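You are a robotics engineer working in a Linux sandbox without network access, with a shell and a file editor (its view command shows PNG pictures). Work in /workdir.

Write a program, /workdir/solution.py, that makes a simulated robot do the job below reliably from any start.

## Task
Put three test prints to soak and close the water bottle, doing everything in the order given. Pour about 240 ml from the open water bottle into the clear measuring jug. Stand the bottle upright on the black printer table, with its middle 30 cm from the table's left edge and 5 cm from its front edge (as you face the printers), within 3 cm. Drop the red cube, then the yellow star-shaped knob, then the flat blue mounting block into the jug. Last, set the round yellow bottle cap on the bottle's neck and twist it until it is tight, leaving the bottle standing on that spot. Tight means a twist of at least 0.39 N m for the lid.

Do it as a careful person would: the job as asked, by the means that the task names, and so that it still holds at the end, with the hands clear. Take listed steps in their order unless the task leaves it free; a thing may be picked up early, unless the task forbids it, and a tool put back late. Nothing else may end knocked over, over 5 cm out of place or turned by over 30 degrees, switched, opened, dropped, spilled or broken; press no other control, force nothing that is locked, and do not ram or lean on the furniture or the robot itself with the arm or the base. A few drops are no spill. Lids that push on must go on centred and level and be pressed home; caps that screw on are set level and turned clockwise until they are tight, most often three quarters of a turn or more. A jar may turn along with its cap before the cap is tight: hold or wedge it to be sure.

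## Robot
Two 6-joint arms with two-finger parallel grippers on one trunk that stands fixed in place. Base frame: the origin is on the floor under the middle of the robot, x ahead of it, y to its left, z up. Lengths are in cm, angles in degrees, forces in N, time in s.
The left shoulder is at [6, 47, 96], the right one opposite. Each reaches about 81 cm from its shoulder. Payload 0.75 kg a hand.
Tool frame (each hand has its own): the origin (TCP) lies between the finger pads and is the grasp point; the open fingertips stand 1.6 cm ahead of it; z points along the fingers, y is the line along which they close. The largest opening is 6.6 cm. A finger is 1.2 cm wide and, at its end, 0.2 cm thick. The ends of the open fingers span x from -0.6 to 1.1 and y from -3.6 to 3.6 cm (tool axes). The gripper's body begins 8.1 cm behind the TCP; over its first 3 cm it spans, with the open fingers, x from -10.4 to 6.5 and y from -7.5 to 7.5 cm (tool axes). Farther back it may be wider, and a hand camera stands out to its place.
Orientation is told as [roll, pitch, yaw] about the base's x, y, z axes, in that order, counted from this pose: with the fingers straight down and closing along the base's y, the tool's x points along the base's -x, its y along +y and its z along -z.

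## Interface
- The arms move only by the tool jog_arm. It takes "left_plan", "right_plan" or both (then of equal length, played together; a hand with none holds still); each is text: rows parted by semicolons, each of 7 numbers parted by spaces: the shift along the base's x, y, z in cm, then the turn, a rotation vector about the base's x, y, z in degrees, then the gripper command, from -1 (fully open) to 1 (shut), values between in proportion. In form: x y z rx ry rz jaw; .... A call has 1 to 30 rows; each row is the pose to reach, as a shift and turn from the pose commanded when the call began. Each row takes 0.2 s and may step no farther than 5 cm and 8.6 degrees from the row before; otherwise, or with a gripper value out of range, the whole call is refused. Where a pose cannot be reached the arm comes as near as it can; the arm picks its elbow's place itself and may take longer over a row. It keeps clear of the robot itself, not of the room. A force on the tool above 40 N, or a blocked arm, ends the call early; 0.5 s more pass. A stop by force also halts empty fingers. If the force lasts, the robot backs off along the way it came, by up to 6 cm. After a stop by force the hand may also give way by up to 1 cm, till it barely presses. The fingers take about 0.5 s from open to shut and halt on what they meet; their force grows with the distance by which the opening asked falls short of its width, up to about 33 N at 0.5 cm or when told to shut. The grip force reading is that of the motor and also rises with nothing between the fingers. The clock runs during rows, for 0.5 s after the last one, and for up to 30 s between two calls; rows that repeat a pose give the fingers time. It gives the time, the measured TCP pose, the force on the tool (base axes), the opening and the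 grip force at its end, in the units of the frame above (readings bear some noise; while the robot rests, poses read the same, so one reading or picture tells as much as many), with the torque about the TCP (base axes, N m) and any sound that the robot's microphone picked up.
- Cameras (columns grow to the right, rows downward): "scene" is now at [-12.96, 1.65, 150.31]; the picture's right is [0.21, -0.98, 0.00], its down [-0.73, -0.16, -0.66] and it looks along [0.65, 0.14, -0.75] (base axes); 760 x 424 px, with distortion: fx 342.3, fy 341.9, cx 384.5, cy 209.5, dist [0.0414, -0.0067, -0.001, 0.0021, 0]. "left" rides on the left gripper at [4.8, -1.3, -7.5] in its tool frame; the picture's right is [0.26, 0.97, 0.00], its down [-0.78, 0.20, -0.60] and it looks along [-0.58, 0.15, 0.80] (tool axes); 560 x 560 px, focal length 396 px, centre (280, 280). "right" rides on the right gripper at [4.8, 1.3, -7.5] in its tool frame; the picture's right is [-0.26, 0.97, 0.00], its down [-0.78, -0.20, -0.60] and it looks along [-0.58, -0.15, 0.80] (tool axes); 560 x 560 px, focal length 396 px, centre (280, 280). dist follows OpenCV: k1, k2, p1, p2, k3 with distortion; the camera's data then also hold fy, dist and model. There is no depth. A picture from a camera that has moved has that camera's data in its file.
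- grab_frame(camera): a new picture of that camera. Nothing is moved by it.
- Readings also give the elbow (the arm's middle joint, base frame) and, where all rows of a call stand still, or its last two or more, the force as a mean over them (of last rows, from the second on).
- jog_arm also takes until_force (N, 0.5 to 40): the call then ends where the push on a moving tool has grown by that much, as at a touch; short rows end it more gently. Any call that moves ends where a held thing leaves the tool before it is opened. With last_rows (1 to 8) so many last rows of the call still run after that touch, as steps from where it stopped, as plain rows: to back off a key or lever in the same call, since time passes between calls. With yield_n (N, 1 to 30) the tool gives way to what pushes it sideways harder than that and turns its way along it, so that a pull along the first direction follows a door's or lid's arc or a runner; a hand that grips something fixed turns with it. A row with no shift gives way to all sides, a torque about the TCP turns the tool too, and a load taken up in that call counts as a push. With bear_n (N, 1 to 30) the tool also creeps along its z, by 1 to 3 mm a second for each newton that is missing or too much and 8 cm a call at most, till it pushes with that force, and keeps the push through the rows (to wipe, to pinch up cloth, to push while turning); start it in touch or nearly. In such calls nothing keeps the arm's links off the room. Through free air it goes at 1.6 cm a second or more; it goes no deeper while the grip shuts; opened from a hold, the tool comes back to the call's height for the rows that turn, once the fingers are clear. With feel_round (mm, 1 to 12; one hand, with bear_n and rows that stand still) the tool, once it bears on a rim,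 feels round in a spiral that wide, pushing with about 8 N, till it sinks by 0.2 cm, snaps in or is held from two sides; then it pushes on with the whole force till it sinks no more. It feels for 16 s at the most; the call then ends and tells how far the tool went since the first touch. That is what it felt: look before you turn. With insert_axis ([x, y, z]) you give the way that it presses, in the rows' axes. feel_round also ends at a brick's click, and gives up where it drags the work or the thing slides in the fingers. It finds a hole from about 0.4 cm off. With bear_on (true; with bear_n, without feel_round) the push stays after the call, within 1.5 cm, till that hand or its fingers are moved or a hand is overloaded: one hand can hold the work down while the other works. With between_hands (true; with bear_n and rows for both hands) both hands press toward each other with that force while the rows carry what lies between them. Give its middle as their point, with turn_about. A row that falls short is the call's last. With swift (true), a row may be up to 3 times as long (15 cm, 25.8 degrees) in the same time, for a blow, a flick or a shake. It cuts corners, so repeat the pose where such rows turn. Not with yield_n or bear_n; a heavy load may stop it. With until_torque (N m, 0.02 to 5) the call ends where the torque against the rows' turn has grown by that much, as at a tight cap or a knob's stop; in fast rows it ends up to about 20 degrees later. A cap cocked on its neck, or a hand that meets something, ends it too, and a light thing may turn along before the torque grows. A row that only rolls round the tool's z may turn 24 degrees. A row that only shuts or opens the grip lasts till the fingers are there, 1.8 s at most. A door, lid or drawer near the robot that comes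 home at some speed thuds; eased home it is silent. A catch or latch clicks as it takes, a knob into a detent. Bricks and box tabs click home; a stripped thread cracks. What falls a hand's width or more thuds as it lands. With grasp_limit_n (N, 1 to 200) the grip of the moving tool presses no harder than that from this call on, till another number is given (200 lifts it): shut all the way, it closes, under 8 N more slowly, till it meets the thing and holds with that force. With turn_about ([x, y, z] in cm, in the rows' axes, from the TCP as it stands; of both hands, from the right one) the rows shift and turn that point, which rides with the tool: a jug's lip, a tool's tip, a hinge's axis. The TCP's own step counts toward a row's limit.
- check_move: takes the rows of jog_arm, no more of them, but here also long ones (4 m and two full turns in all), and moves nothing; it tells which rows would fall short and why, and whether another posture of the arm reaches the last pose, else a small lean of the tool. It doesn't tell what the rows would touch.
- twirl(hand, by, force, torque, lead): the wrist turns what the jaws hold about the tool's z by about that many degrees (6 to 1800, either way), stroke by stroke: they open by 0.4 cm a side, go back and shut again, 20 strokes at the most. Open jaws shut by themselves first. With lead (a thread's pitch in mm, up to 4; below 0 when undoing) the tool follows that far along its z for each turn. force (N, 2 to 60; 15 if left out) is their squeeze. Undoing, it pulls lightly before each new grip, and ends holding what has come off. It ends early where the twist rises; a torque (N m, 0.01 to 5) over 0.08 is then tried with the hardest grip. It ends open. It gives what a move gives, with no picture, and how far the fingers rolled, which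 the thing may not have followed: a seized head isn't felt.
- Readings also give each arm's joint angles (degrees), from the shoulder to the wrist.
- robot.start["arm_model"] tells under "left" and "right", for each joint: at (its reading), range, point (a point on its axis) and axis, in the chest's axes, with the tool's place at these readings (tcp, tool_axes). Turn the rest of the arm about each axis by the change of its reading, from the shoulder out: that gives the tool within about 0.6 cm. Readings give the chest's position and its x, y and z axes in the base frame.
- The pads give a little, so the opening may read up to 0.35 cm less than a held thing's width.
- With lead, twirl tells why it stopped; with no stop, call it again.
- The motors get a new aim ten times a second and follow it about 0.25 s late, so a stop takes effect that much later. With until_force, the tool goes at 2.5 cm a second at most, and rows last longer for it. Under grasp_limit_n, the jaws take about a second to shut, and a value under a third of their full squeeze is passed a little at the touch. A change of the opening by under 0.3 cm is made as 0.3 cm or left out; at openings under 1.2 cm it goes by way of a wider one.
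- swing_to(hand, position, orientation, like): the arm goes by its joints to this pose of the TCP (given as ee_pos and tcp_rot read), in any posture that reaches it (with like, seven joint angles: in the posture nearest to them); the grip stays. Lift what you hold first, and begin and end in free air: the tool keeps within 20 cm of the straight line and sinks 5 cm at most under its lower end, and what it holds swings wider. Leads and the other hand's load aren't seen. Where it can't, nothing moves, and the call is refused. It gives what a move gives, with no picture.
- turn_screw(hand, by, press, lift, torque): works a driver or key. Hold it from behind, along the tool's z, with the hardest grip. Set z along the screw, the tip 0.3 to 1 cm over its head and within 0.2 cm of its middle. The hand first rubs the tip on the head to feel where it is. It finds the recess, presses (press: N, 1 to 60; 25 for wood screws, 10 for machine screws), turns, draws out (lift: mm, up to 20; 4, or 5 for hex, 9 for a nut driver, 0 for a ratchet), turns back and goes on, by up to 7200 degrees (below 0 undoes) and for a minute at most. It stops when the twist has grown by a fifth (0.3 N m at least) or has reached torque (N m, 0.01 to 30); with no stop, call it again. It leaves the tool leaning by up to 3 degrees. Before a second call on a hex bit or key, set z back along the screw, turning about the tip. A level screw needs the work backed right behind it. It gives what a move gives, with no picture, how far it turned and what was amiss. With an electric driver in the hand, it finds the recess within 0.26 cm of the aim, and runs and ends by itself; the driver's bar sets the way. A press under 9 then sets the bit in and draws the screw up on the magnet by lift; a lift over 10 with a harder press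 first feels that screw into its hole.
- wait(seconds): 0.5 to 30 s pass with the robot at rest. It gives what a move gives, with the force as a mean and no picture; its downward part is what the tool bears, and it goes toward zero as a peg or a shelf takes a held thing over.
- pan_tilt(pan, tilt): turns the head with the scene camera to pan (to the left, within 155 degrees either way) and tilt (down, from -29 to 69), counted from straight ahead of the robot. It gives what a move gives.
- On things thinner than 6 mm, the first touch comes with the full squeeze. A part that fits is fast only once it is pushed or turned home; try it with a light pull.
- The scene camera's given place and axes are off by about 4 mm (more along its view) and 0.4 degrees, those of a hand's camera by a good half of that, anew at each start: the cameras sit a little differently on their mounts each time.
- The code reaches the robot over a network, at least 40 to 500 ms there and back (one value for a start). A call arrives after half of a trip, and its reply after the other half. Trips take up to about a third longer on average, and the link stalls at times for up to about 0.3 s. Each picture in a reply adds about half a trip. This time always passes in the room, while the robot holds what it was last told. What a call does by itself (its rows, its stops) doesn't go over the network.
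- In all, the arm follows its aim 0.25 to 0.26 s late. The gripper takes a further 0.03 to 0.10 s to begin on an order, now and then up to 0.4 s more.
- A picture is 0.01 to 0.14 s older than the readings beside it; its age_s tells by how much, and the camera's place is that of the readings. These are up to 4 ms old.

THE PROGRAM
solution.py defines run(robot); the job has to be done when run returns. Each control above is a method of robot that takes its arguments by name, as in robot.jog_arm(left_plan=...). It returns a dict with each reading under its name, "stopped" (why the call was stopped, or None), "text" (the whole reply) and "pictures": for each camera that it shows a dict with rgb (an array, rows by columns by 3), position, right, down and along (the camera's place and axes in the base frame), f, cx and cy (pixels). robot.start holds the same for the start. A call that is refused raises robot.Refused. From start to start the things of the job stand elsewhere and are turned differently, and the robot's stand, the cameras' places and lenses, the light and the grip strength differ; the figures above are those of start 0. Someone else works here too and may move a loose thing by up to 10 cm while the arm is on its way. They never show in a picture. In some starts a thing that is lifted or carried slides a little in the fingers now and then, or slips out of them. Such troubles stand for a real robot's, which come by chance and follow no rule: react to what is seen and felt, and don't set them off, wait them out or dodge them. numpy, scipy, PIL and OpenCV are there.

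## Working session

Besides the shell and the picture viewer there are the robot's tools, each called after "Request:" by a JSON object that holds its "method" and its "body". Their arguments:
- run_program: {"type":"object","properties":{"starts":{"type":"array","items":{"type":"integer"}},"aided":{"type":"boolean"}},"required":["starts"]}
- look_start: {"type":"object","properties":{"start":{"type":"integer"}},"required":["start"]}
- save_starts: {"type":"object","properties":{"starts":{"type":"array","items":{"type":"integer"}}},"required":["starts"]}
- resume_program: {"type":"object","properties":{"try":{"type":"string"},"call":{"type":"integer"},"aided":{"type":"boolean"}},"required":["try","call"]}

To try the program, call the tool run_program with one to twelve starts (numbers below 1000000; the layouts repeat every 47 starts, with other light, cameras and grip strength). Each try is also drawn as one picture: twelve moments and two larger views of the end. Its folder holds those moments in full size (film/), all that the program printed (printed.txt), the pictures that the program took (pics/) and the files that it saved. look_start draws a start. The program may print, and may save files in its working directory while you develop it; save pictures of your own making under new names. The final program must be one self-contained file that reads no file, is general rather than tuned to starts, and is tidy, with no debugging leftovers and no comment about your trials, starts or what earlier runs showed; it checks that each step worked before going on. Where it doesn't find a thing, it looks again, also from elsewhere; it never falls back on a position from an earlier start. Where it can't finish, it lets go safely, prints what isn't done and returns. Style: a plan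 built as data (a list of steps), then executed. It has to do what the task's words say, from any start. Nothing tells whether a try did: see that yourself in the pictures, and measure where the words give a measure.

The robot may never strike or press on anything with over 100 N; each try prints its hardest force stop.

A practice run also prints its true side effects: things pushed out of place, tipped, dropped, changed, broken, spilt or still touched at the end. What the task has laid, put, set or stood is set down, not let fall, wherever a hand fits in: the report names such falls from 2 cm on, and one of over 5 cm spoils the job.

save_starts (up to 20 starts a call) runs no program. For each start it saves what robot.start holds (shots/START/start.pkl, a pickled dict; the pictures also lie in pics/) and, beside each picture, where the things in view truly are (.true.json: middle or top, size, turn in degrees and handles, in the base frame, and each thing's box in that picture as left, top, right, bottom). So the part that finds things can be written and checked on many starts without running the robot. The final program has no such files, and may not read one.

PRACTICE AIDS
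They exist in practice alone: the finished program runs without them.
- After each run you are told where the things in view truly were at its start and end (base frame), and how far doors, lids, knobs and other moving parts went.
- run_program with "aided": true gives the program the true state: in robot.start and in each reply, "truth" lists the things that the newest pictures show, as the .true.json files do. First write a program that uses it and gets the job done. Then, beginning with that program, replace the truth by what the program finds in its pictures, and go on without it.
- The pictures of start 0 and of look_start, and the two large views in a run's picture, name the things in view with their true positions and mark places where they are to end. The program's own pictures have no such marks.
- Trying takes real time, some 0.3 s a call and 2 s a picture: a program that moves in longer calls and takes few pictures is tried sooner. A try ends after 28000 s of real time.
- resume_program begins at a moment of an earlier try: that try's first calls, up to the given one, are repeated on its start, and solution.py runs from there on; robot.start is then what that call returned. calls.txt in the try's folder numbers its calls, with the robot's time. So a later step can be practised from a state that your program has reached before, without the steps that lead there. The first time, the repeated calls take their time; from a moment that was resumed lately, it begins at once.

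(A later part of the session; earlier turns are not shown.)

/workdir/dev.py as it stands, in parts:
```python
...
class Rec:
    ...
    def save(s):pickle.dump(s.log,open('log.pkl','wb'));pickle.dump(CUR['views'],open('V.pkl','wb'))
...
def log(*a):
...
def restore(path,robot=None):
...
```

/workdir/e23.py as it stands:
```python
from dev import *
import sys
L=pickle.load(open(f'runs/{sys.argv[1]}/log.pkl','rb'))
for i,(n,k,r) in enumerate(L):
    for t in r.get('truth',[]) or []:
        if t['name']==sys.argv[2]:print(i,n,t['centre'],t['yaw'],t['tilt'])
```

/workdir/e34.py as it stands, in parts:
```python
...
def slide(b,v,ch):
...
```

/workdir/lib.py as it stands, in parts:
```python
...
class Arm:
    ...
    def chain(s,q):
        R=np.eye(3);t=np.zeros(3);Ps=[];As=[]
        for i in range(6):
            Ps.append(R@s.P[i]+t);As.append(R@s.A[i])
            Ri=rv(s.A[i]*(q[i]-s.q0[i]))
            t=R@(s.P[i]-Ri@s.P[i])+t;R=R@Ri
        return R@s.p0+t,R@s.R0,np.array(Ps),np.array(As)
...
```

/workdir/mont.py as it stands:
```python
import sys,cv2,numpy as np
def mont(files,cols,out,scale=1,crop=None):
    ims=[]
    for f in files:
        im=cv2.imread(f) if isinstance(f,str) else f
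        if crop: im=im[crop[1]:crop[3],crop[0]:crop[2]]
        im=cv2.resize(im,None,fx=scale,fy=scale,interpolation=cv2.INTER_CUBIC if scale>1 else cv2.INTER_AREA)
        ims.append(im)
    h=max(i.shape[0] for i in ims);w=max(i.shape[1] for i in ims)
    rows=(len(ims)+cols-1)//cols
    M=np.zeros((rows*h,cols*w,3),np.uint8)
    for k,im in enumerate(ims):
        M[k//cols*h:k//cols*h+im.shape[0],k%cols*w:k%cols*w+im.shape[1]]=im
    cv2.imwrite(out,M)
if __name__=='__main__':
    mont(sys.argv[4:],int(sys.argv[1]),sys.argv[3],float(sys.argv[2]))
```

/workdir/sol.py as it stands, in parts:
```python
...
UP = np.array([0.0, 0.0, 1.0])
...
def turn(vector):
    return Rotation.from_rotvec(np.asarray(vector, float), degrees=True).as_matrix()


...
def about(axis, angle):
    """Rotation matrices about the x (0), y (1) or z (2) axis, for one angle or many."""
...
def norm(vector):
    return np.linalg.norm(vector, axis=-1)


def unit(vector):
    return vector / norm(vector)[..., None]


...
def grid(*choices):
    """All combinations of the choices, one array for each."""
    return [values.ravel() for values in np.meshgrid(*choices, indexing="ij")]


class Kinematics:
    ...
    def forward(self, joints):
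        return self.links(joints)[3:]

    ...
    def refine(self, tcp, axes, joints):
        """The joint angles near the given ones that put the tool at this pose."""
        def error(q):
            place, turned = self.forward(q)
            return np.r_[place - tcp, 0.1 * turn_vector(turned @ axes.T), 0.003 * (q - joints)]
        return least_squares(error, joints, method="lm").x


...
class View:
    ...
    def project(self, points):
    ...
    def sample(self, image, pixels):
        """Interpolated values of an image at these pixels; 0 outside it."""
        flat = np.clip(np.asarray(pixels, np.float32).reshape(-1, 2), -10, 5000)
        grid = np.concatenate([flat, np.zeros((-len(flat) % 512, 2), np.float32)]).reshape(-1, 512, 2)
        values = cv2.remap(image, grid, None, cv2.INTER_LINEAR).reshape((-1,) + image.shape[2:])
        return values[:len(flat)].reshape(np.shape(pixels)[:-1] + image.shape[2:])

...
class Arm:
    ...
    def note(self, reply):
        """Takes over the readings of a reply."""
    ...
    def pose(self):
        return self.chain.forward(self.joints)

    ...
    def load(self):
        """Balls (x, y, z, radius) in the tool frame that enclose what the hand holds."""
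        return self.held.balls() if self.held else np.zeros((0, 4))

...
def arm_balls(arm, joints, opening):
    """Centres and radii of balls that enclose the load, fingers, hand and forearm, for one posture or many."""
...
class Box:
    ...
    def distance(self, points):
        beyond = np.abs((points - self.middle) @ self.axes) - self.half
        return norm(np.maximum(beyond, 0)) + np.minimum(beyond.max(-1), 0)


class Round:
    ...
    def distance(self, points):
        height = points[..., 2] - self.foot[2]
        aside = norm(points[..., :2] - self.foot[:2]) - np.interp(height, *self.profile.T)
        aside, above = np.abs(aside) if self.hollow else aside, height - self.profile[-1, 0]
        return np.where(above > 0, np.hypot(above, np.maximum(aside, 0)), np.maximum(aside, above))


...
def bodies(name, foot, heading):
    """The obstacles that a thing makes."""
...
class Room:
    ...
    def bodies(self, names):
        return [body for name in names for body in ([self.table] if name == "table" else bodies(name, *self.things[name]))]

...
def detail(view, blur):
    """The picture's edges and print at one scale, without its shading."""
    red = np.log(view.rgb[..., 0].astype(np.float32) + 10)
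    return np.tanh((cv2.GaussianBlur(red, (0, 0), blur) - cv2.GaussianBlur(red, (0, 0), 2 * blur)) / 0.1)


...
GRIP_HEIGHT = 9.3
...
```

View /workdir/v/a.png

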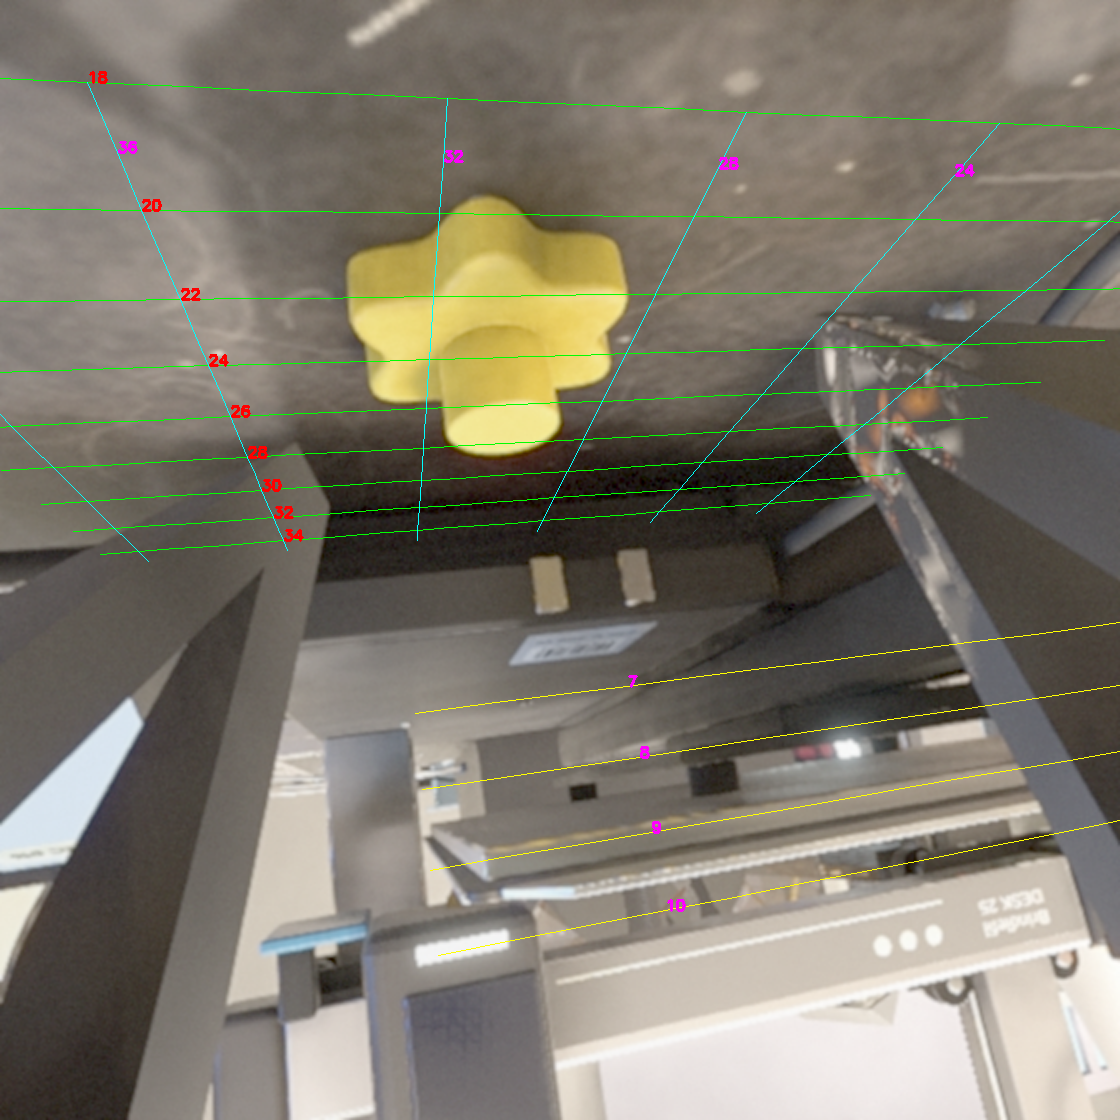

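```bash
cd /workdir; cat > e35.py <<'P'
from dev import *
import sys
run,state,hand,a,b=sys.argv[1],sys.argv[2],sys.argv[3],int(sys.argv[4]),int(sys.argv[5])
L=pickle.load(open(f'runs/{run}/log.pkl','rb'))
J=restore(f'{run}/state{state}.pkl');arm=J.arms[hand]
for i in range(a,b+1):
    n,k,r=L[i]
    if n!='jog_arm':
        print(i,n);continue
    if hand+'_plan' not in k:continue
    j=i-1
    while hand+'_ee_pos' not in L[j][2]:j-=1
    arm.note(L[j][2]);q=arm.read.copy();t0,a0=arm.nominal.forward(q)
    rows=np.array([[float(x) for x in row.split()] for row in k[hand+'_plan'].split(';')])
    print('call',i,q)
    for row in rows:
        q=arm.nominal.refine(t0+row[:3],turn(row[3:6])@a0,q)
        c,rad=arm_balls(arm,q+arm.errors[:6],arm.opening)
        out=[]
        for name in J.room.things:
            for bi,body in enumerate(J.room.bodies([name])):
                d=body.distance(c)-rad
                if d.min()<3:out.append(f'{name}{bi}:{d.min():.1f}#{d.argmin()}')
        print('  ',arm.chain.forward(q+arm.errors[:6])[0],q,*out)
    arm.note(r);print('  end',arm.pose[0],arm.read,arm.force)
P
python3 e35.py 040_start81 154 right 168 169; python3 e23.py 040_start81 'measuring jug' | awk '$1>160 && $1<180'
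```

```text
call 168 [  67.94   35.16  115.35 -153.17   36.82  -13.51]
   [31.04  1.86 83.04] [  67.87   35.    114.51 -152.8    36.91  -13.85] jug0:2.2#1 jug1:-0.6#1 cube0:2.9#11 bottle0:1.1#31
   [31.65  1.88 83.56] [  67.46   34.76  114.05 -152.06   37.1   -14.54] jug0:1.8#1 jug1:-1.1#1 bottle0:0.7#31
   [32.23  2.06 84.33] [  67.23   34.41  113.36 -150.94   37.37  -15.58] jug0:1.2#1 jug1:-1.3#3 bottle0:0.5#31
   [32.81  2.22 85.11] [  66.99   34.05  112.67 -149.81   37.65  -16.63] jug0:0.7#1 jug1:-1.5#5 bottle0:0.4#26
   [33.38  2.36 85.9 ] [  66.76   33.69  111.97 -148.69   37.93  -17.68] jug0:0.2#1 jug1:-1.7#7 bottle0:0.2#26
   [33.96  2.48 86.7 ] [  66.53   33.33  111.28 -147.56   38.21  -18.73] jug0:-0.2#1 jug1:-1.9#6 bottle0:-0.1#26
   [34.52  2.58 87.5 ] [  66.29   32.97  110.58 -146.42   38.49  -19.78] jug0:-0.3#0 jug1:-1.6#6 bottle0:-0.3#26
   [35.09  2.66 88.3 ] [  66.06   32.61  109.88 -145.29   38.77  -20.84] jug0:-0.3#3 jug1:-1.5#8 bottle0:-0.4#26
   [35.65  2.72 89.11] [  65.82   32.25  109.18 -144.14   39.05  -21.9 ] jug0:-0.4#3 jug1:-1.4#8 bottle0:-0.4#26
   [36.2   2.76 89.93] [  65.58   31.88  108.47 -143.     39.33  -22.96] jug0:-0.4#2 jug1:-0.6#8 bottle0:-0.3#26
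   [36.75  2.78 90.75] [  65.34   31.52  107.76 -141.85   39.61  -24.03] jug0:-0.3#2 jug1:0.1#8 bottle0:-0.3#26
   [37.29  2.78 91.57] [  65.1    31.15  107.05 -140.7    39.9   -25.1 ] jug0:0.1#2 jug1:0.9#8 bottle0:-0.2#26
   [37.82  2.78 92.4 ] [  64.92   30.83  106.27 -139.36   40.24  -26.28] jug0:0.9#4 jug1:1.7#8 bottle0:-0.0#26
   [38.08  3.04 93.25] [  65.32   30.75  105.05 -136.89   40.92  -28.12] jug0:1.6#6 jug1:2.5#8 bottle0:0.5#26
   [38.56  3.12 94.11] [  65.47   30.68  103.79 -134.33   41.63  -30.04] jug0:2.4#6 jug1:2.8#34 bottle0:0.8#26
   [39.03  3.18 94.97] [  65.63   30.6   102.48 -131.68   42.35  -32.02] jug1:2.3#34 bottle0:1.2#26
   [39.49  3.21 95.84] [  65.79   30.52  101.11 -128.91   43.11  -34.1 ] jug1:1.8#34 bottle0:1.1#26
   [39.94  3.21 96.72] [  65.96   30.44   99.68 -126.01   43.9   -36.27] jug1:1.3#34 bottle0:1.3#26
   [40.38  3.17 97.6 ] [  66.13   30.36   98.18 -122.96   44.73  -38.56] jug1:1.0#34 bottle0:1.4#26
   [40.8   3.1  98.48] [  66.32   30.27   96.58 -119.73   45.6   -40.99] jug1:1.0#34 bottle0:1.6#26
   [41.21  3.   99.37] [  66.52   30.18   94.87 -116.26   46.53  -43.59] jug1:1.1#34 bottle0:1.9#26
   [ 41.59   2.86 100.27] [  66.73   30.08   93.03 -112.51   47.53  -46.41] jug1:1.5#34 bottle0:2.3#26
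   [ 41.95   2.69 101.17] [  66.96   29.98   91.   -108.4    48.61  -49.51] jug1:2.1#34 bottle0:2.9#26
   [ 42.25   2.49 102.08] [  67.21   29.86   88.74 -103.79   49.82  -52.98] jug1:2.9#34
   [ 42.56   2.16 103.37] [ 67.62  29.67  85.   -96.15  51.81 -58.75]
   [ 42.57   1.87 104.55] [ 68.09  29.46  80.64 -87.2   54.11 -65.56]
   [ 42.21   1.76 105.44] [ 68.55  29.24  76.3  -78.24  56.39 -72.41]
   [ 41.47   1.89 106.14] [ 69.01  29.02  72.01 -69.26  58.65 -79.31]
   [ 40.34   2.3  106.75] [ 69.46  28.8   67.76 -60.28  60.88 -86.27]
   [ 38.82   2.97 107.37] [ 69.93  28.55  63.59 -51.31  63.1  -93.29]
  end [ 39.16   3.73 106.49] [ 70.37  31.55  60.83 -53.14  64.55 -94.1 ] [-0.3 -5.4 -9.4]
call 169 [ 70.37  31.55  60.83 -53.14  64.55 -94.1 ]
   [ 37.84   5.03 104.56] [  70.65   34.01   56.82  -45.33   66.14 -101.3 ]
   [ 37.71   5.87 102.22] [  69.95   36.74   54.34  -40.35   66.22 -108.64]
   [37.25  6.84 99.94] [  69.51   39.48   51.84  -35.35   66.3  -116.03]
   [36.71  7.79 97.73] [  69.07   42.22   49.33  -30.33   66.4  -123.45]
   [36.08  8.74 95.59] [  68.63   44.97   46.8   -25.27   66.5  -130.91]
   [35.63  9.36 94.21] [  68.33   46.81   45.08  -21.87   66.58 -135.9 ]
   [35.39  9.67 93.54] [  68.18   47.74   44.21  -20.17   66.63 -138.41]
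  end [34.8   9.07 95.77] [  68.22   44.03   46.87  -19.2    66.75 -137.1 ] [-11.2 -27.8  -4.2]
161 jog_arm [36.8, 11.3, 83.2] 43.0 0
162 wait [36.8, 11.3, 83.2] 43.0 0
163 jog_arm [36.8, 11.3, 83.2] 43.0 0
164 wait [36.8, 11.3, 83.2] 43.0 0
165 jog_arm [36.8, 11.3, 83.2] 43.0 0
166 jog_arm [36.8, 11.3, 83.2] 43.0 0
167 jog_arm [36.8, 11.3, 83.2] 43.0 0
168 jog_arm [37.8, 12.0, 83.2] 57.0 0
169 jog_arm [37.8, 12.0, 83.2] 57.0 0
170 grab_frame [37.8, 12.0, 83.2] 57.0 0
171 grab_frame [37.8, 12.0, 83.2] 57.0 0
172 grab_frame [37.8, 12.0, 83.2] 57.0 0
173 jog_arm [37.8, 12.0, 83.2] 57.0 0
174 jog_arm [37.8, 12.0, 83.2] 57.0 0
175 wait [37.8, 12.0, 83.2] 57.0 0
176 jog_arm [37.8, 12.0, 83.2] 57.0 0
177 grab_frame [37.8, 12.0, 83.2] 57.0 0
178 jog_arm [37.8, 12.0, 83.2] 57.0 0
179 jog_arm [37.8, 12.0, 83.2] 57.0 0
```

```bash
cd /workdir; grep -n 'slid' runs/040_start81/o.txt runs/040_start71/o.txt | cut -c1-100; ls runs/040_start81/pics | grep right.png | tr '\n' ' '; head -140 runs/040_start81/calls.txt | tail -50 | cut -c1-100
```

```text
runs/040_start81/o.txt:18:97 slid [0.05 -0. -0.5 ] 0.82
runs/040_start81/o.txt:22:106 slid [0.05 -0. -0.5 ] 0.63
runs/040_start81/o.txt:24:115 slid [0.05 -0.01 -0.5 ] 0.70
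runs/040_start81/o.txt:26:119 slid [0.05 -0. -0.75] 0.73
runs/040_start81/o.txt:28:123 slid [0.05 -0. -0.75] 0.76
runs/040_start81/o.txt:30:127 slid [0.05 -0. -0.75] 0.76
runs/040_start81/o.txt:34:135 slid [0.64 -0.05 -4. ] 0.32
runs/040_start81/o.txt:44:140 slid [0.64 -0.06 -3.5 ] 0.30
runs/040_start81/o.txt:46:143 slid [0.64 -0.05 -3.75] 0.31
runs/040_start71/o.txt:18:97 slid [0.04 -0. -0.5 ] 0.83
runs/040_start71/o.txt:22:106 slid [0.67 -0.29 -4.25] 0.39
runs/040_start71/o.txt:25:115 slid [0.66 -0.26 -5. ] 0.43
runs/040_start71/o.txt:27:119 slid [0.67 -0.28 -4.75] 0.45
runs/040_start71/o.txt:29:123 slid [0.66 -0.26 -5. ] 0.42
runs/040_start71/o.txt:31:127 slid [0.66 -0.26 -5. ] 0.43
runs/040_start71/o.txt:33:131 slid [0.68 -0.3 -4. ] 0.44
runs/040_start71/o.txt:37:139 slid [1.03 -0.64 -8.25] 0.25
runs/040_start71/o.txt:47:144 slid [1.03 -0.64 -8.25] 0.26
runs/040_start71/o.txt:49:147 slid [1.03 -0.65 -7.25] 0.23
000_right.png 043_right.png 048_right.png 052_right.png 056_right.png 060_right.png 064_right.png 067_right.png 071_right.png 077_right.png 096_right.png 107_right.png 110_right.png 117_right.png 120_right.png 123_right.png 127_right.png 129_right.png 134_right.png 139_right.png 143_right.png 148_right.png 153_right.png 162_right.png 165_right.png 167_right.png 170_right.png 182_right.png 189_right.png 202_right.png 207_right.png 214_right.png 228_right.png 260_right.png 265_right.png 271_right.png 311_right.png 315_right.png 318_right.png 321_right.png 324_right.png 327_right.png 331_right.png 334_right.png 339_right.png 354_right.png 359_right.png 365_right.png 372_right.png 381_right.png 389_right.png 394_right.png 395_right.png 408_right.png 430_right.png 91 172.1 s jog_arm
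92 174.7 s jog_arm
93 176.7 s jog_arm
94 176.8 s grab_frame
95 180.3 s jog_arm
96 181.6 s jog_arm
97 181.7 s grab_frame
98 182.4 s grab_frame
99 182.6 s grab_frame
100 182.8 s grab_frame
101 184.9 s jog_arm
102 185.0 s grab_frame
103 185.2 s grab_frame
104 185.4 s grab_frame
105 189.9 s jog_arm
106 190.0 s grab_frame
107 192.0 s jog_arm
108 193.1 s wait
109 193.2 s grab_frame
110 193.4 s grab_frame
111 193.6 s grab_frame
112 193.8 s grab_frame
113 198.7 s jog_arm
114 204.3 s wait
115 204.4 s grab_frame
116 205.2 s grab_frame
117 208.7 s jog_arm
118 214.3 s wait
119 214.4 s grab_frame
120 215.1 s grab_frame
121 218.6 s jog_arm
122 224.2 s wait
123 224.4 s grab_frame
124 225.1 s grab_frame
125 226.6 s jog_arm
126 232.2 s wait
127 232.3 s grab_frame
128 233.1 s grab_frame
129 235.5 s jog_arm
130 239.9 s jog_arm
131 240.0 s grab_frame
132 245.4 s jog_arm
133 246.2 s jog_arm
134 247.2 s jog_arm
135 247.3 s grab_frame
136 248.0 s grab_frame
137 248.2 s grab_frame
138 248.4 s grab_frame
139 251.5 s jog_arm
140 251.6 s grab_frame
```

```bash
cd /workdir; ls runs/040_start71/pics | grep right.png | sed -n 10,26p | tr '\n' ' '; A=runs/040_start81/pics; B=runs/040_start71/pics; python3 mont.py 4 0.75 v/a.png $A/107_right.png $A/110_right.png $A/143_right.png $A/162_right.png $(ls $B/*right.png | sed -n '12p;13p;21p;24p'); python3 e23.py 040_start81 'water bottle' | awk '$1>90 && $1<156' | uniq -f2 | tail -22
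```

```text
076_right.png 097_right.png 109_right.png 112_right.png 117_right.png 121_right.png 124_right.png 128_right.png 130_right.png 135_right.png 140_right.png 144_right.png 149_right.png 154_right.png 158_right.png 167_right.png 170_right.png 107 jog_arm [41.7, 0.6, 95.0] -97.0 68
108 wait [41.6, 0.6, 94.9] -97.0 68
110 grab_frame [41.6, 0.6, 94.9] -96.0 68
113 jog_arm [41.5, 0.6, 94.5] -115.0 80
114 wait [41.5, 0.6, 94.4] -115.0 80
117 jog_arm [41.5, 0.6, 94.2] -125.0 84
118 wait [41.5, 0.6, 94.1] -125.0 84
121 jog_arm [41.5, 0.6, 94.1] -140.0 89
125 jog_arm [41.5, 0.6, 94.0] -146.0 90
126 wait [41.5, 0.6, 94.1] -146.0 90
129 jog_arm [41.6, 0.1, 94.3] -92.0 65
130 jog_arm [42.7, -1.9, 103.2] -85.0 3
132 jog_arm [42.6, -2.0, 103.2] -85.0 3
133 jog_arm [42.7, -2.1, 103.4] -85.0 4
134 jog_arm [42.6, -1.9, 102.4] -85.0 3
136 grab_frame [42.7, -1.9, 102.4] -85.0 2
138 grab_frame [42.7, -1.9, 102.4] -85.0 3
139 jog_arm [34.6, -11.6, 102.8] -90.0 3
141 jog_arm [34.5, -11.5, 87.9] -89.0 3
144 jog_arm [34.9, -11.5, 86.7] -91.0 2
145 wait [35.0, -11.5, 86.7] -91.0 1
146 jog_arm [35.1, -11.3, 86.6] -91.0 0
```

View /workdir/v/a.png

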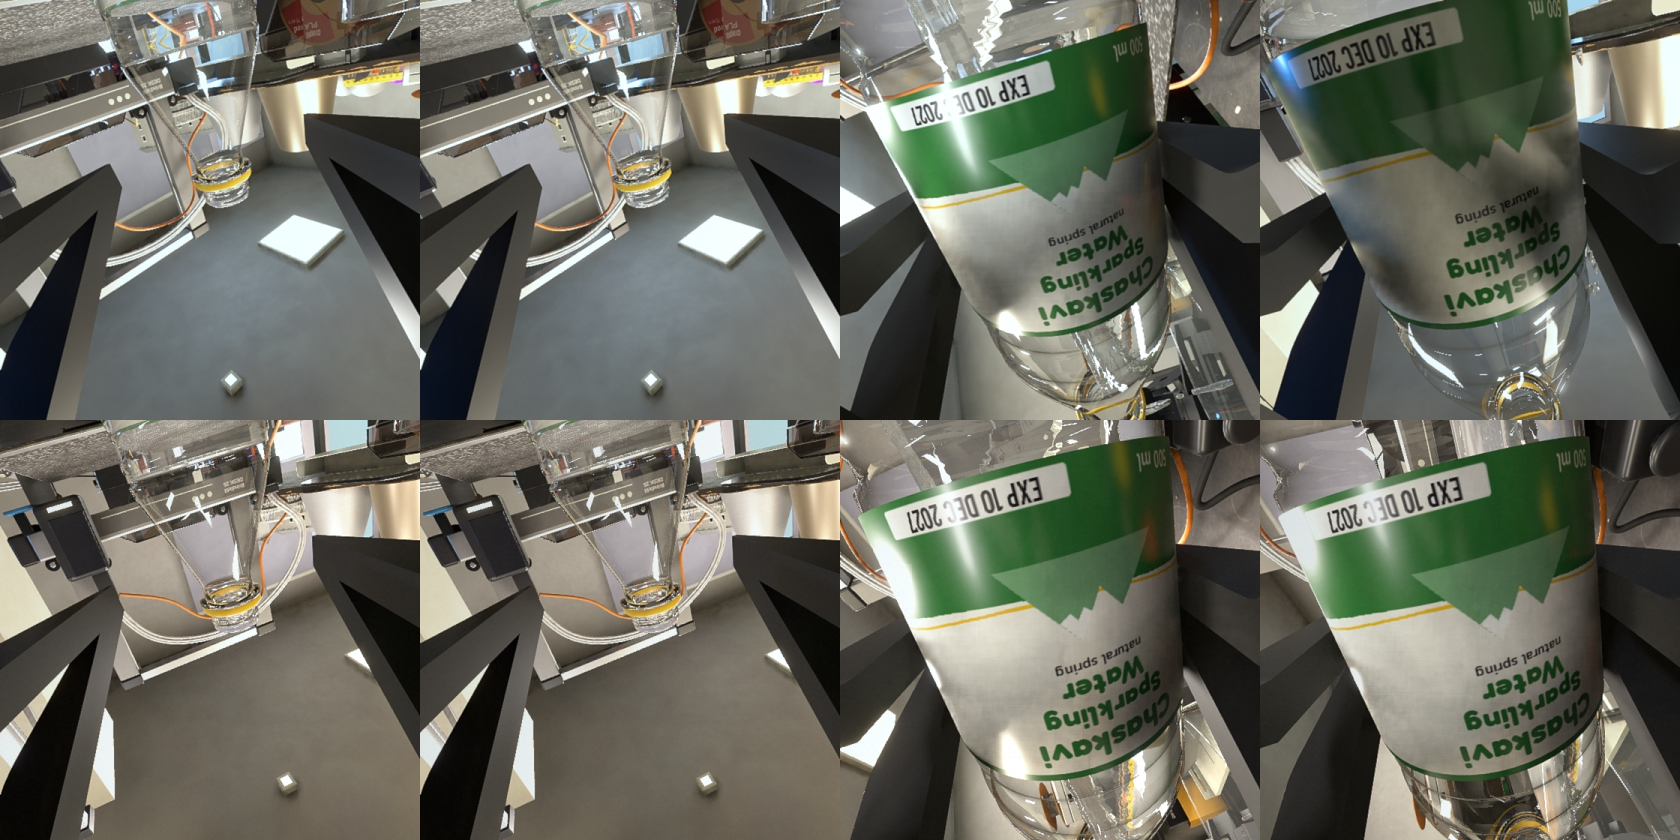

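```bash
cd /workdir; cat e34.py | head -30; cat > e36.py <<'P'
from dev import *
import sys,glob,json,time
from PIL import Image
def update(self,view,spins):
    pivot, best = self.label.mean(0), np.zeros(4)
    foot,upward=self.first
    rough = np.transpose(grid(np.arange(-2, 2.1, 0.1), np.arange(-0.8, 0.9, 0.2), np.arange(-21, 22, 3),spins))
    fine = np.transpose(grid(np.arange(-0.09, 0.1, 0.03), np.arange(-0.15, 0.16, 0.05), np.arange(-3, 3.1, 1.5),[-1.5,-.75,0,.75,1.5] if len(spins)>1 else [0]))
    for blur, changes in ((3, rough), (3, fine), (2, fine), (1.5, fine / 2), (1.5, fine / 4)):
        pattern = view.sample(detail(self.picture, blur), self.picture.project(self.label))
        marked = np.argsort(-np.abs(pattern))[:1600:4]
        trials = best + changes
        turns = about(1, trials[:, 2])@turn(trials[:,3:]*upward)
        pivot=foot+8.3*upward
        shifts =  pivot + trials[:, :1] * [1, 0, 0] + trials[:, 1:2] * UP
        seen = view.sample(detail(view, blur), view.project((self.label[marked] - pivot) @ turns.mT + shifts[:, None]))
        likeness = unit(seen + 1e-6) @ unit(pattern[marked])
        at = np.argmax(likeness - 0.02 * norm(trials / [1, 0.3, 8,8]))
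        best = trials[at]
    return best,likeness[at]
for run,state in (('040_start81',132),('040_start71',136),('040_start56',142)):
    J=restore(f'{run}/state{state}.pkl');b=J.right.held
    for f in sorted(glob.glob(f'runs/{run}/pics/*right.png')):
        n=int(f.split('/')[-1][:3])
        if not 112<n<185:continue
        v=copy.copy(b.picture);v.rgb=np.array(Image.open(f))[...,:3]
        t=time.time();r=update(b,v,np.arange(-9,10,3));print(run,n,*map(fmt,update(b,v,[0])),'|',*map(fmt,r),round(time.time()-t,1))
P
python3 e36.py
```

```text
from dev import *
import glob,sys
rng=np.random.default_rng(0)
def withrgb(v,rgb):
    w=copy.copy(v);w.rgb=rgb;w.maps={};return w
def slide(b,v,ch):
    R=turn(ch[3:]);foot,up=R@b.first[0]+ch[:3],R@b.first[1]
    px=np.stack(np.meshgrid(np.arange(560),np.arange(560)),-1).astype(float)
    rays=v.rays(px);st=v.place-foot
    ac,of=np.cross(rays,up),np.cross(st,up);ne=-(ac@of)/norm(ac)**2
    ins=3.2**2-norm(of+ne[...,None]*ac)**2
    p=v.place+rays*(ne-np.sqrt(np.maximum(ins,0))/norm(ac))[...,None]
    old=v.project((p-ch[:3])@R)
    return withrgb(v,np.where((ins>0)[...,None],v.sample(v.rgb,old),90).astype(np.uint8))
for d in sys.argv[1:]:
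    sts=sorted(glob.glob(f'runs/{d}/state*.pkl'),key=lambda f:int(f.split('state')[1][:-4]))
    J=[j for j in map(lambda s:restore(s[5:]),sts) if j.right.held and j.right.held.name=='bottle'][0]
    old=J.right.held
    class A:
        pose=(np.zeros(3),np.eye(3));look_at_fingers=lambda:old.picture
    b=copy.copy(old);b.slid=np.zeros(6);b.foot,b.upward=b.first
    angle, height = grid(np.arange(-48, 49, 2), np.arange(5.5, 11.2, 0.07))
    facing = unit(np.cross(b.upward, np.cross(b.picture.place - b.foot, b.upward)))
    b.label = b.foot + height[:, None] * b.upward + 3.2 * turn(angle[:, None] * b.upward) @ facing
    fs=sorted(glob.glob(f'runs/{d}/pics/*_right.png'));ims=[cv2.imread(f)[...,::-1].copy() for f in fs]
    i0=int(np.argmin([np.abs(i.astype(int)-old.picture.rgb).mean() for i in ims]))
    print(d)
    for im in ims[i0+1:i0+15:2]:
        out=[];sol.log=lambda *a:out.append(a[1:])
        v=withrgb(b.picture,im);c=copy.copy(b);t=time.process_time();c.update(v);t=time.process_time()-t
040_start81 117 [0. -0. 0. 0.] 1.00 | [0. -0. 0. 0.] 1.00 2.1
040_start81 120 [0.01 -0. -0.75 0. ] 0.84 | [0.01 -0. -0.75 0. ] 0.84 1.0
040_start81 123 [0.01 -0. -0.75 0. ] 0.83 | [0.01 -0. -0.75 0. ] 0.83 1.0
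040_start81 127 [0.01 -0. -0.75 0. ] 0.82 | [0.01 -0. -0.75 0. ] 0.82 1.0
040_start81 129 [0.01 -0.01 -0.75 0. ] 0.59 | [0.01 -0.01 -0.75 -0.19] 0.61 1.0
040_start81 134 [0.02 -0.01 -0.75 0. ] 0.61 | [0.02 -0.01 -0.75 -0.19] 0.62 1.2
040_start81 139 [0.02 -0.01 -0.75 0. ] 0.68 | [0.02 -0.01 -0.75 -0.19] 0.69 1.0
040_start81 143 [0.02 -0. -0.75 0. ] 0.71 | [0.02 -0.01 -0.75 -0.19] 0.72 1.2
040_start81 148 [0.02 -0. -0.75 0. ] 0.74 | [0.02 -0. -0.75 0. ] 0.74 1.0
040_start81 153 [0.02 -0. -0.75 0. ] 0.73 | [0.02 -0. -0.75 0. ] 0.73 1.0
040_start81 162 [0.54 -0.09 -2.25 0. ] 0.28 | [0.54 -0.11 -2.25 1.31] 0.46 1.0
040_start81 165 [0.54 -0.09 -2.25 0. ] 0.28 | [0.54 -0.11 -2.25 1.31] 0.46 1.1
040_start81 167 [0.54 -0.08 -2.25 0. ] 0.25 | [0.47 -0.08 -3.38 1.12] 0.46 1.0
040_start81 170 [0.52 -0.08 -2.62 0. ] 0.25 | [0.54 -0.11 -2.25 1.31] 0.42 1.1
040_start81 182 [0.2 0.72 -11.25 0. ] 0.15 | [0.13 0.65 -15.38 -0.19] 0.15 1.0
040_start71 117 [0. -0. 0. 0.] 1.00 | [0. -0. 0. 0.] 1.00 1.1
040_start71 121 [0.02 -0. -0.38 0. ] 0.81 | [0.02 -0. -0.38 0. ] 0.81 1.0
040_start71 124 [0. -0. -0.75 0. ] 0.81 | [-0.01 0.01 -0.75 0.19] 0.81 1.1
040_start71 128 [0.02 -0.01 -0.38 0. ] 0.73 | [0.02 -0.01 -0.38 0. ] 0.73 1.0
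040_start71 130 [0.57 -0.35 -2.62 0. ] 0.32 | [0.65 -0.41 -1.5 -0.38] 0.36 1.2
040_start71 135 [0.43 -0.3 -4.88 0. ] 0.44 | [0.47 -0.34 -4.12 -0.56] 0.48 1.1
040_start71 140 [0.45 -0.31 -4.5 0. ] 0.48 | [0.48 -0.33 -4.12 -0.38] 0.50 1.3
040_start71 144 [0.43 -0.3 -4.88 0. ] 0.48 | [0.43 -0.31 -4.88 -0.38] 0.50 1.1
040_start71 149 [0.38 -0.29 -5.62 0. ] 0.45 | [0.41 -0.3 -5.25 -0.38] 0.46 1.3
040_start71 154 [0.38 -0.29 -5.62 0. ] 0.45 | [0.41 -0.3 -5.25 -0.38] 0.46 1.1
040_start71 158 [0.38 -0.29 -5.62 0. ] 0.46 | [0.41 -0.3 -5.25 -0.38] 0.48 1.5
040_start71 167 [1.55 -0.56 1.5 0. ] 0.21 | [1.53 -0.55 -1.5 0.38] 0.22 1.0
040_start71 170 [1.55 -0.56 1.5 0. ] 0.19 | [1.53 -0.45 -6.38 2.62] 0.21 1.3
040_start71 172 [1.5 -0.54 0.38 0. ] 0.20 | [1.53 -0.49 -3. -0.19] 0.20 1.1
040_start71 175 [1.26 -0.53 -6.75 0. ] 0.21 | [1.27 -0.53 -3.75 -0.94] 0.30 1.4
040_start56 113 [-0.99 0.52 9. 0. ] 0.14 | [0.49 0.1 -0.38 0.38] 0.19 1.2
040_start56 116 [-1.02 0.51 8.62 0. ] 0.15 | [0.38 0.27 1.12 0.56] 0.19 1.1
040_start56 124 [0. -0. 0. 0.] 1.00 | [0. -0. 0. 0.] 1.00 1.2
040_start56 127 [0. -0. -0.75 0. ] 0.78 | [0. -0. -0.75 -0.19] 0.78 1.1
040_start56 130 [0.01 -0. -0.75 0. ] 0.78 | [0.01 -0. -0.75 0. ] 0.78 1.4
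040_start56 134 [0.01 -0.01 -0.75 0. ] 0.69 | [0.01 -0.01 -0.75 0. ] 0.69 1.1
040_start56 136 [0.24 -0.16 -2.62 0. ] 0.58 | [0.25 -0.16 -2.25 -0.38] 0.61 1.4
040_start56 141 [0.24 -0.16 -2.62 0. ] 0.56 | [0.24 -0.16 -2.62 -0.38] 0.60 1.1
040_start56 146 [0.25 -0.16 -2.25 0. ] 0.60 | [0.24 -0.16 -2.62 -0.38] 0.63 1.3
040_start56 150 [0.24 -0.16 -2.62 0. ] 0.60 | [0.24 -0.16 -2.62 -0.38] 0.63 1.2
040_start56 155 [0.24 -0.16 -2.62 0. ] 0.60 | [0.24 -0.16 -2.62 -0.19] 0.63 1.1
040_start56 160 [0.25 -0.16 -2.62 0. ] 0.59 | [0.25 -0.16 -2.62 -0.19] 0.60 1.2
040_start56 164 [0.26 -0.18 -2.25 0. ] 0.60 | [0.26 -0.18 -2.25 -0.38] 0.63 1.0
040_start56 173 [0.29 -0.31 -3.38 0. ] 0.35 | [0.13 -0.28 -6.38 0.56] 0.42 1.1
040_start56 176 [0.29 -0.31 -3.38 0. ] 0.34 | [0.13 -0.28 -6.38 0.56] 0.42 0.9
040_start56 178 [0.34 -0.33 -2.25 0. ] 0.35 | [0.23 -0.24 -4.12 -3.38] 0.37 1.0
040_start56 181 [0.29 -0.3 -3.38 0. ] 0.41 | [0.08 -0.43 -7.88 -3.38] 0.40 0.9
```

```bash
cd /workdir; cat > e37.py <<'P'
from dev import *
import sys,glob,json,time
from PIL import Image
from scipy.optimize import minimize
tiles=[]
for run,state,ns in (('040_start81',132,(153,162)),('040_start71',136,(135,167)),('040_start56',142,(141,173))):
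    J=restore(f'{run}/state{state}.pkl');b=J.right.held
    foot,up=b.first;pivot=foot+8.3*up
    for n in ns:
        v=copy.copy(b.picture);v.rgb=np.array(Image.open(f'runs/{run}/pics/{n}_right.png'))[...,:3]
        rng=np.random.default_rng(0);best=np.zeros(6)
        for blur,sp in [(6,1)]*6+[(4,.4)]*4+[(3,.2)]*4+[(2,.1)]*3+[(1.5,.05)]*3+[(1.5,.02)]*3:
            pat=v.sample(detail(b.picture,blur),b.picture.project(b.label));m=np.argsort(-np.abs(pat))[:3000:5]
            tr=best+np.vstack([np.zeros(6),rng.normal(size=(1500,6))*[.6,.15,.3,3,4,3]*sp*(rng.random((1500,6))<.7)])
            seen=v.sample(detail(v,blur),v.project((b.label[m]-pivot)@turn(tr[:,3:]).mT+pivot+tr[:,None,:3]))
            lk=unit(seen+1e-6)@unit(pat[m]);best=tr[lk.argmax()]
        print(run,n,best,lk.max())
        A=v.sample(b.picture.rgb,v.project(b.label)).reshape(49,-1,3);B=v.sample(v.rgb,v.project((b.label-pivot)@turn(best[3:]).T+pivot+best[:3])).reshape(49,-1,3)
        tiles.append(np.hstack([cv2.resize(x.transpose(1,0,2),(280,300),interpolation=cv2.INTER_CUBIC) for x in (A,B)]))
Image.fromarray(np.vstack([np.hstack(tiles[i:i+2]) for i in (0,2,4)])).save('v/a.png')
P
python3 e37.py
```

```text
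040_start81 153 [ 0.03  0.01 -0.01 -0.07 -0.51  0.1 ] 0.6878468
040_start81 162 [ 0.46  0.01 -0.08 -0.99 -3.61  1.15] 0.6061662
040_start71 135 [ 0.39 -0.07 -0.29  2.47 -5.28  2.21] 0.6150696
040_start71 167 [ 0.65 -0.45 -0.13  1.67 -3.5  -1.24] 0.24079196
040_start56 141 [ 0.26  0.   -0.17  0.15 -2.45  0.71] 0.655984
040_start56 173 [ 0.27 -0.09 -0.34  4.97 -4.21  1.87] 0.546839
```

View /workdir/v/a.png

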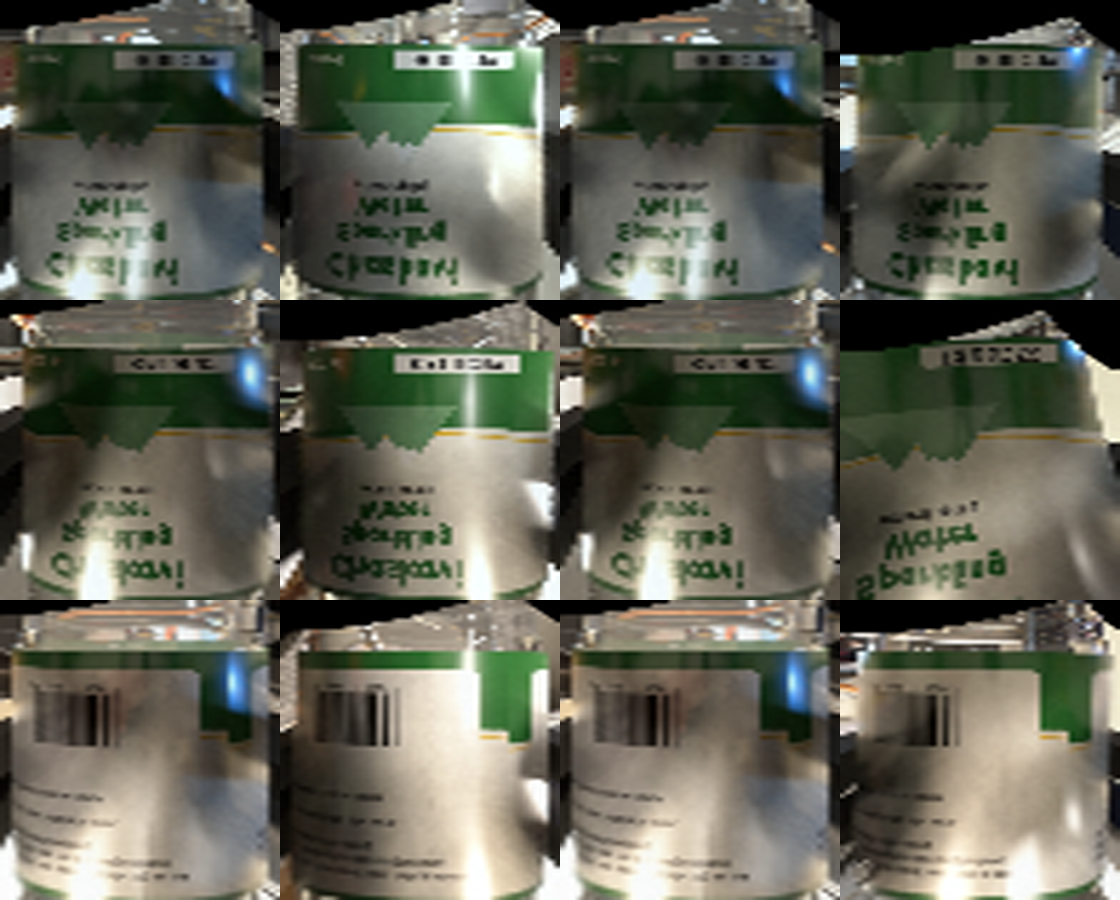

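```bash
cd /workdir; cat > e38.py <<'P'
from dev import *
import sys,glob,json,time
from PIL import Image
def update(self, view):
    chance, pivot = np.random.default_rng(0), self.first[0] + GRIP_HEIGHT * self.first[1]
    best = self.slide[None]
    for blur, spreads in ((6, (1.5, 1, 0.7, 0.5)), (3, (0.4, 0.3, 0.2, 0.15)), (1.5, (0.1, 0.07, 0.05, 0.03))):
        pattern, image = view.sample(detail(self.picture, blur), self.picture.project(self.label)), detail(view, blur)
        marked = np.argsort(-np.abs(pattern))[:2400:6]
        for spread in spreads:
            changes = chance.normal(size=(1200, 6)) * SP * spread * (chance.random((1200, 6)) < 0.6)
            trials = np.vstack([self.slide, best, best[chance.integers(len(best), size=1200)] + changes])
            seen = view.sample(image, view.project((self.label[marked] - pivot) @ turn(trials[:, 3:]).mT + pivot + trials[:, None, :3]))
            likeness = unit(seen + 1e-6) @ unit(pattern[marked])
            order = np.argsort(0.01 * norm((trials - self.slide) / SP) - likeness)
            best = trials[order[:15]]
    if likeness[order[0]]>.35:self.slide=best[0]
    return best[0],likeness[order[0]]
SP=np.array([0.6, 0.08, 0.3, 2.5, 4, 1.5])
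for run in sys.argv[1:]:
    sts=sorted(glob.glob(f'runs/{run}/state*.pkl'),key=lambda f:int(f.split('state')[1][:-4]))
    J=[j for j in map(lambda s:restore(s[5:]),sts) if j.right.held and j.right.held.name=='bottle'][0]
    b=J.right.held;b.slide=np.zeros(6)
    angle, height = grid(np.arange(-46, 47, 2), np.arange(6.0, 11.4, 0.07))
    foot,up=b.first
    facing = unit(np.cross(up, np.cross(b.picture.place - foot, up)))
    b.label = foot + height[:, None] * up + 3.2 * turn(angle[:, None] * up) @ facing
    fs=sorted(glob.glob(f'runs/{run}/pics/*_right.png'));ims=[cv2.imread(f)[...,::-1].copy() for f in fs]
    i0=int(np.argmin([np.abs(i.astype(int)-b.picture.rgb).mean() for i in ims]))
    print(run)
    for f,im in list(zip(fs,ims))[i0+1:i0+16]:
        v=copy.copy(b.picture);v.rgb=im
        t=time.time();r=update(b,v);print('  ',f[-13:-10],*map(fmt,r),round(time.time()-t,1))
P
python3 e38.py 040_start81 040_start71 040_start56
```

```text
040_start81
   120 [0.03 0. -0.01 -0.05 -0.37 -0.07] 0.81 0.4
   123 [0.03 0. -0.01 -0.02 -0.33 -0.07] 0.82 0.4
   127 [0.02 0. -0.01 -0.02 -0.47 -0. ] 0.82 0.4
   129 [0.03 -0.01 -0.01 0.29 -0.35 0.09] 0.63 0.4
   134 [0.05 -0. -0.02 0.13 -0.14 0.16] 0.59 0.4
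   139 [0.03 -0. -0.01 0.13 -0.46 0.1 ] 0.70 0.4
   143 [0.03 -0. -0.01 0.13 -0.41 0.06] 0.73 0.4
   148 [0.03 -0. -0.01 0.1 -0.41 0.05] 0.76 0.4
   153 [0.02 -0. -0.01 0.1 -0.5 0.02] 0.76 0.4
   162 [0.48 -0. -0.13 -1.08 -3.55 1.04] 0.57 0.4
   165 [0.48 -0.01 -0.14 -0.96 -3.6 1.07] 0.58 0.4
   167 [0.48 -0.01 -0.14 -0.96 -3.48 1.19] 0.58 0.4
   170 [0.49 -0.01 -0.14 -0.87 -3.31 1.06] 0.60 0.4
   182 [-1.48 -0. -0.04 -4.43 -5.08 2.63] 0.16 0.4
   189 [0.55 -0.22 0.18 -4.58 -7.01 0.43] 0.15 0.4
040_start71
   121 [-0.01 -0.01 -0. 0. -0.91 0. ] 0.83 0.3
   124 [-0.03 -0.01 0. -0.04 -1.18 0. ] 0.84 0.3
   128 [-0.04 -0.01 0. 0.05 -1.3 -0.09] 0.82 0.3
   130 [0.43 -0.07 -0.39 1.92 -4.84 1.93] 0.62 0.3
   135 [0.42 -0.07 -0.39 1.88 -5. 1.95] 0.59 0.4
   140 [0.42 -0.07 -0.39 1.78 -5.14 1.95] 0.64 0.3
   144 [0.43 -0.06 -0.39 1.51 -5.05 1.93] 0.62 0.3
   149 [0.43 -0.06 -0.39 1.51 -5.05 1.93] 0.65 0.3
   154 [0.42 -0.07 -0.39 1.67 -5.06 1.89] 0.67 0.3
   158 [0.41 -0.06 -0.39 1.67 -5.23 1.88] 0.67 0.3
   167 [0.66 -0.08 -0.86 2.4 -8.06 2.04] 0.55 0.4
   170 [0.66 -0.1 -0.87 2.64 -8.11 2.24] 0.59 0.3
   172 [0.65 -0.1 -0.87 2.65 -8.25 2.35] 0.59 0.3
   175 [0.66 -0.11 -0.87 2.97 -8.22 2.25] 0.53 0.4
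   187 [0.07 -0.12 -0.43 6.69 -7.41 4.58] 0.17 0.4
040_start56
   127 [0.01 0. -0.01 0.02 -0.72 0.04] 0.83 0.3
   130 [0.01 0. -0.01 0.01 -0.72 0.04] 0.83 0.3
   134 [0.01 -0.01 -0.01 0.22 -0.56 0. ] 0.72 0.3
   136 [0.27 -0.01 -0.21 0.51 -2.3 0.41] 0.62 0.3
   141 [0.25 -0.01 -0.2 0.41 -2.51 0.36] 0.65 0.3
   146 [0.26 -0. -0.2 0.25 -2.47 0.34] 0.64 0.5
   150 [0.26 -0. -0.2 0.27 -2.59 0.34] 0.68 0.4
   155 [0.25 -0. -0.2 0.27 -2.59 0.31] 0.68 0.4
   160 [0.25 -0. -0.2 0.19 -2.59 0.18] 0.70 0.4
   164 [0.24 0. -0.21 0.21 -2.75 0.05] 0.68 0.3
   173 [0.21 -0.14 -0.44 6.08 -5.58 1.59] 0.54 0.3
   176 [0.23 -0.14 -0.45 6.25 -5.19 1.56] 0.57 0.3
   178 [0.23 -0.14 -0.46 6.24 -5.14 1.56] 0.58 0.3
   181 [0.28 -0.12 -0.42 5.4 -4.12 1.95] 0.63 0.3
   193 [-0.95 -0.18 -0.28 5.43 -1.97 -0.8 ] 0.22 0.3
```

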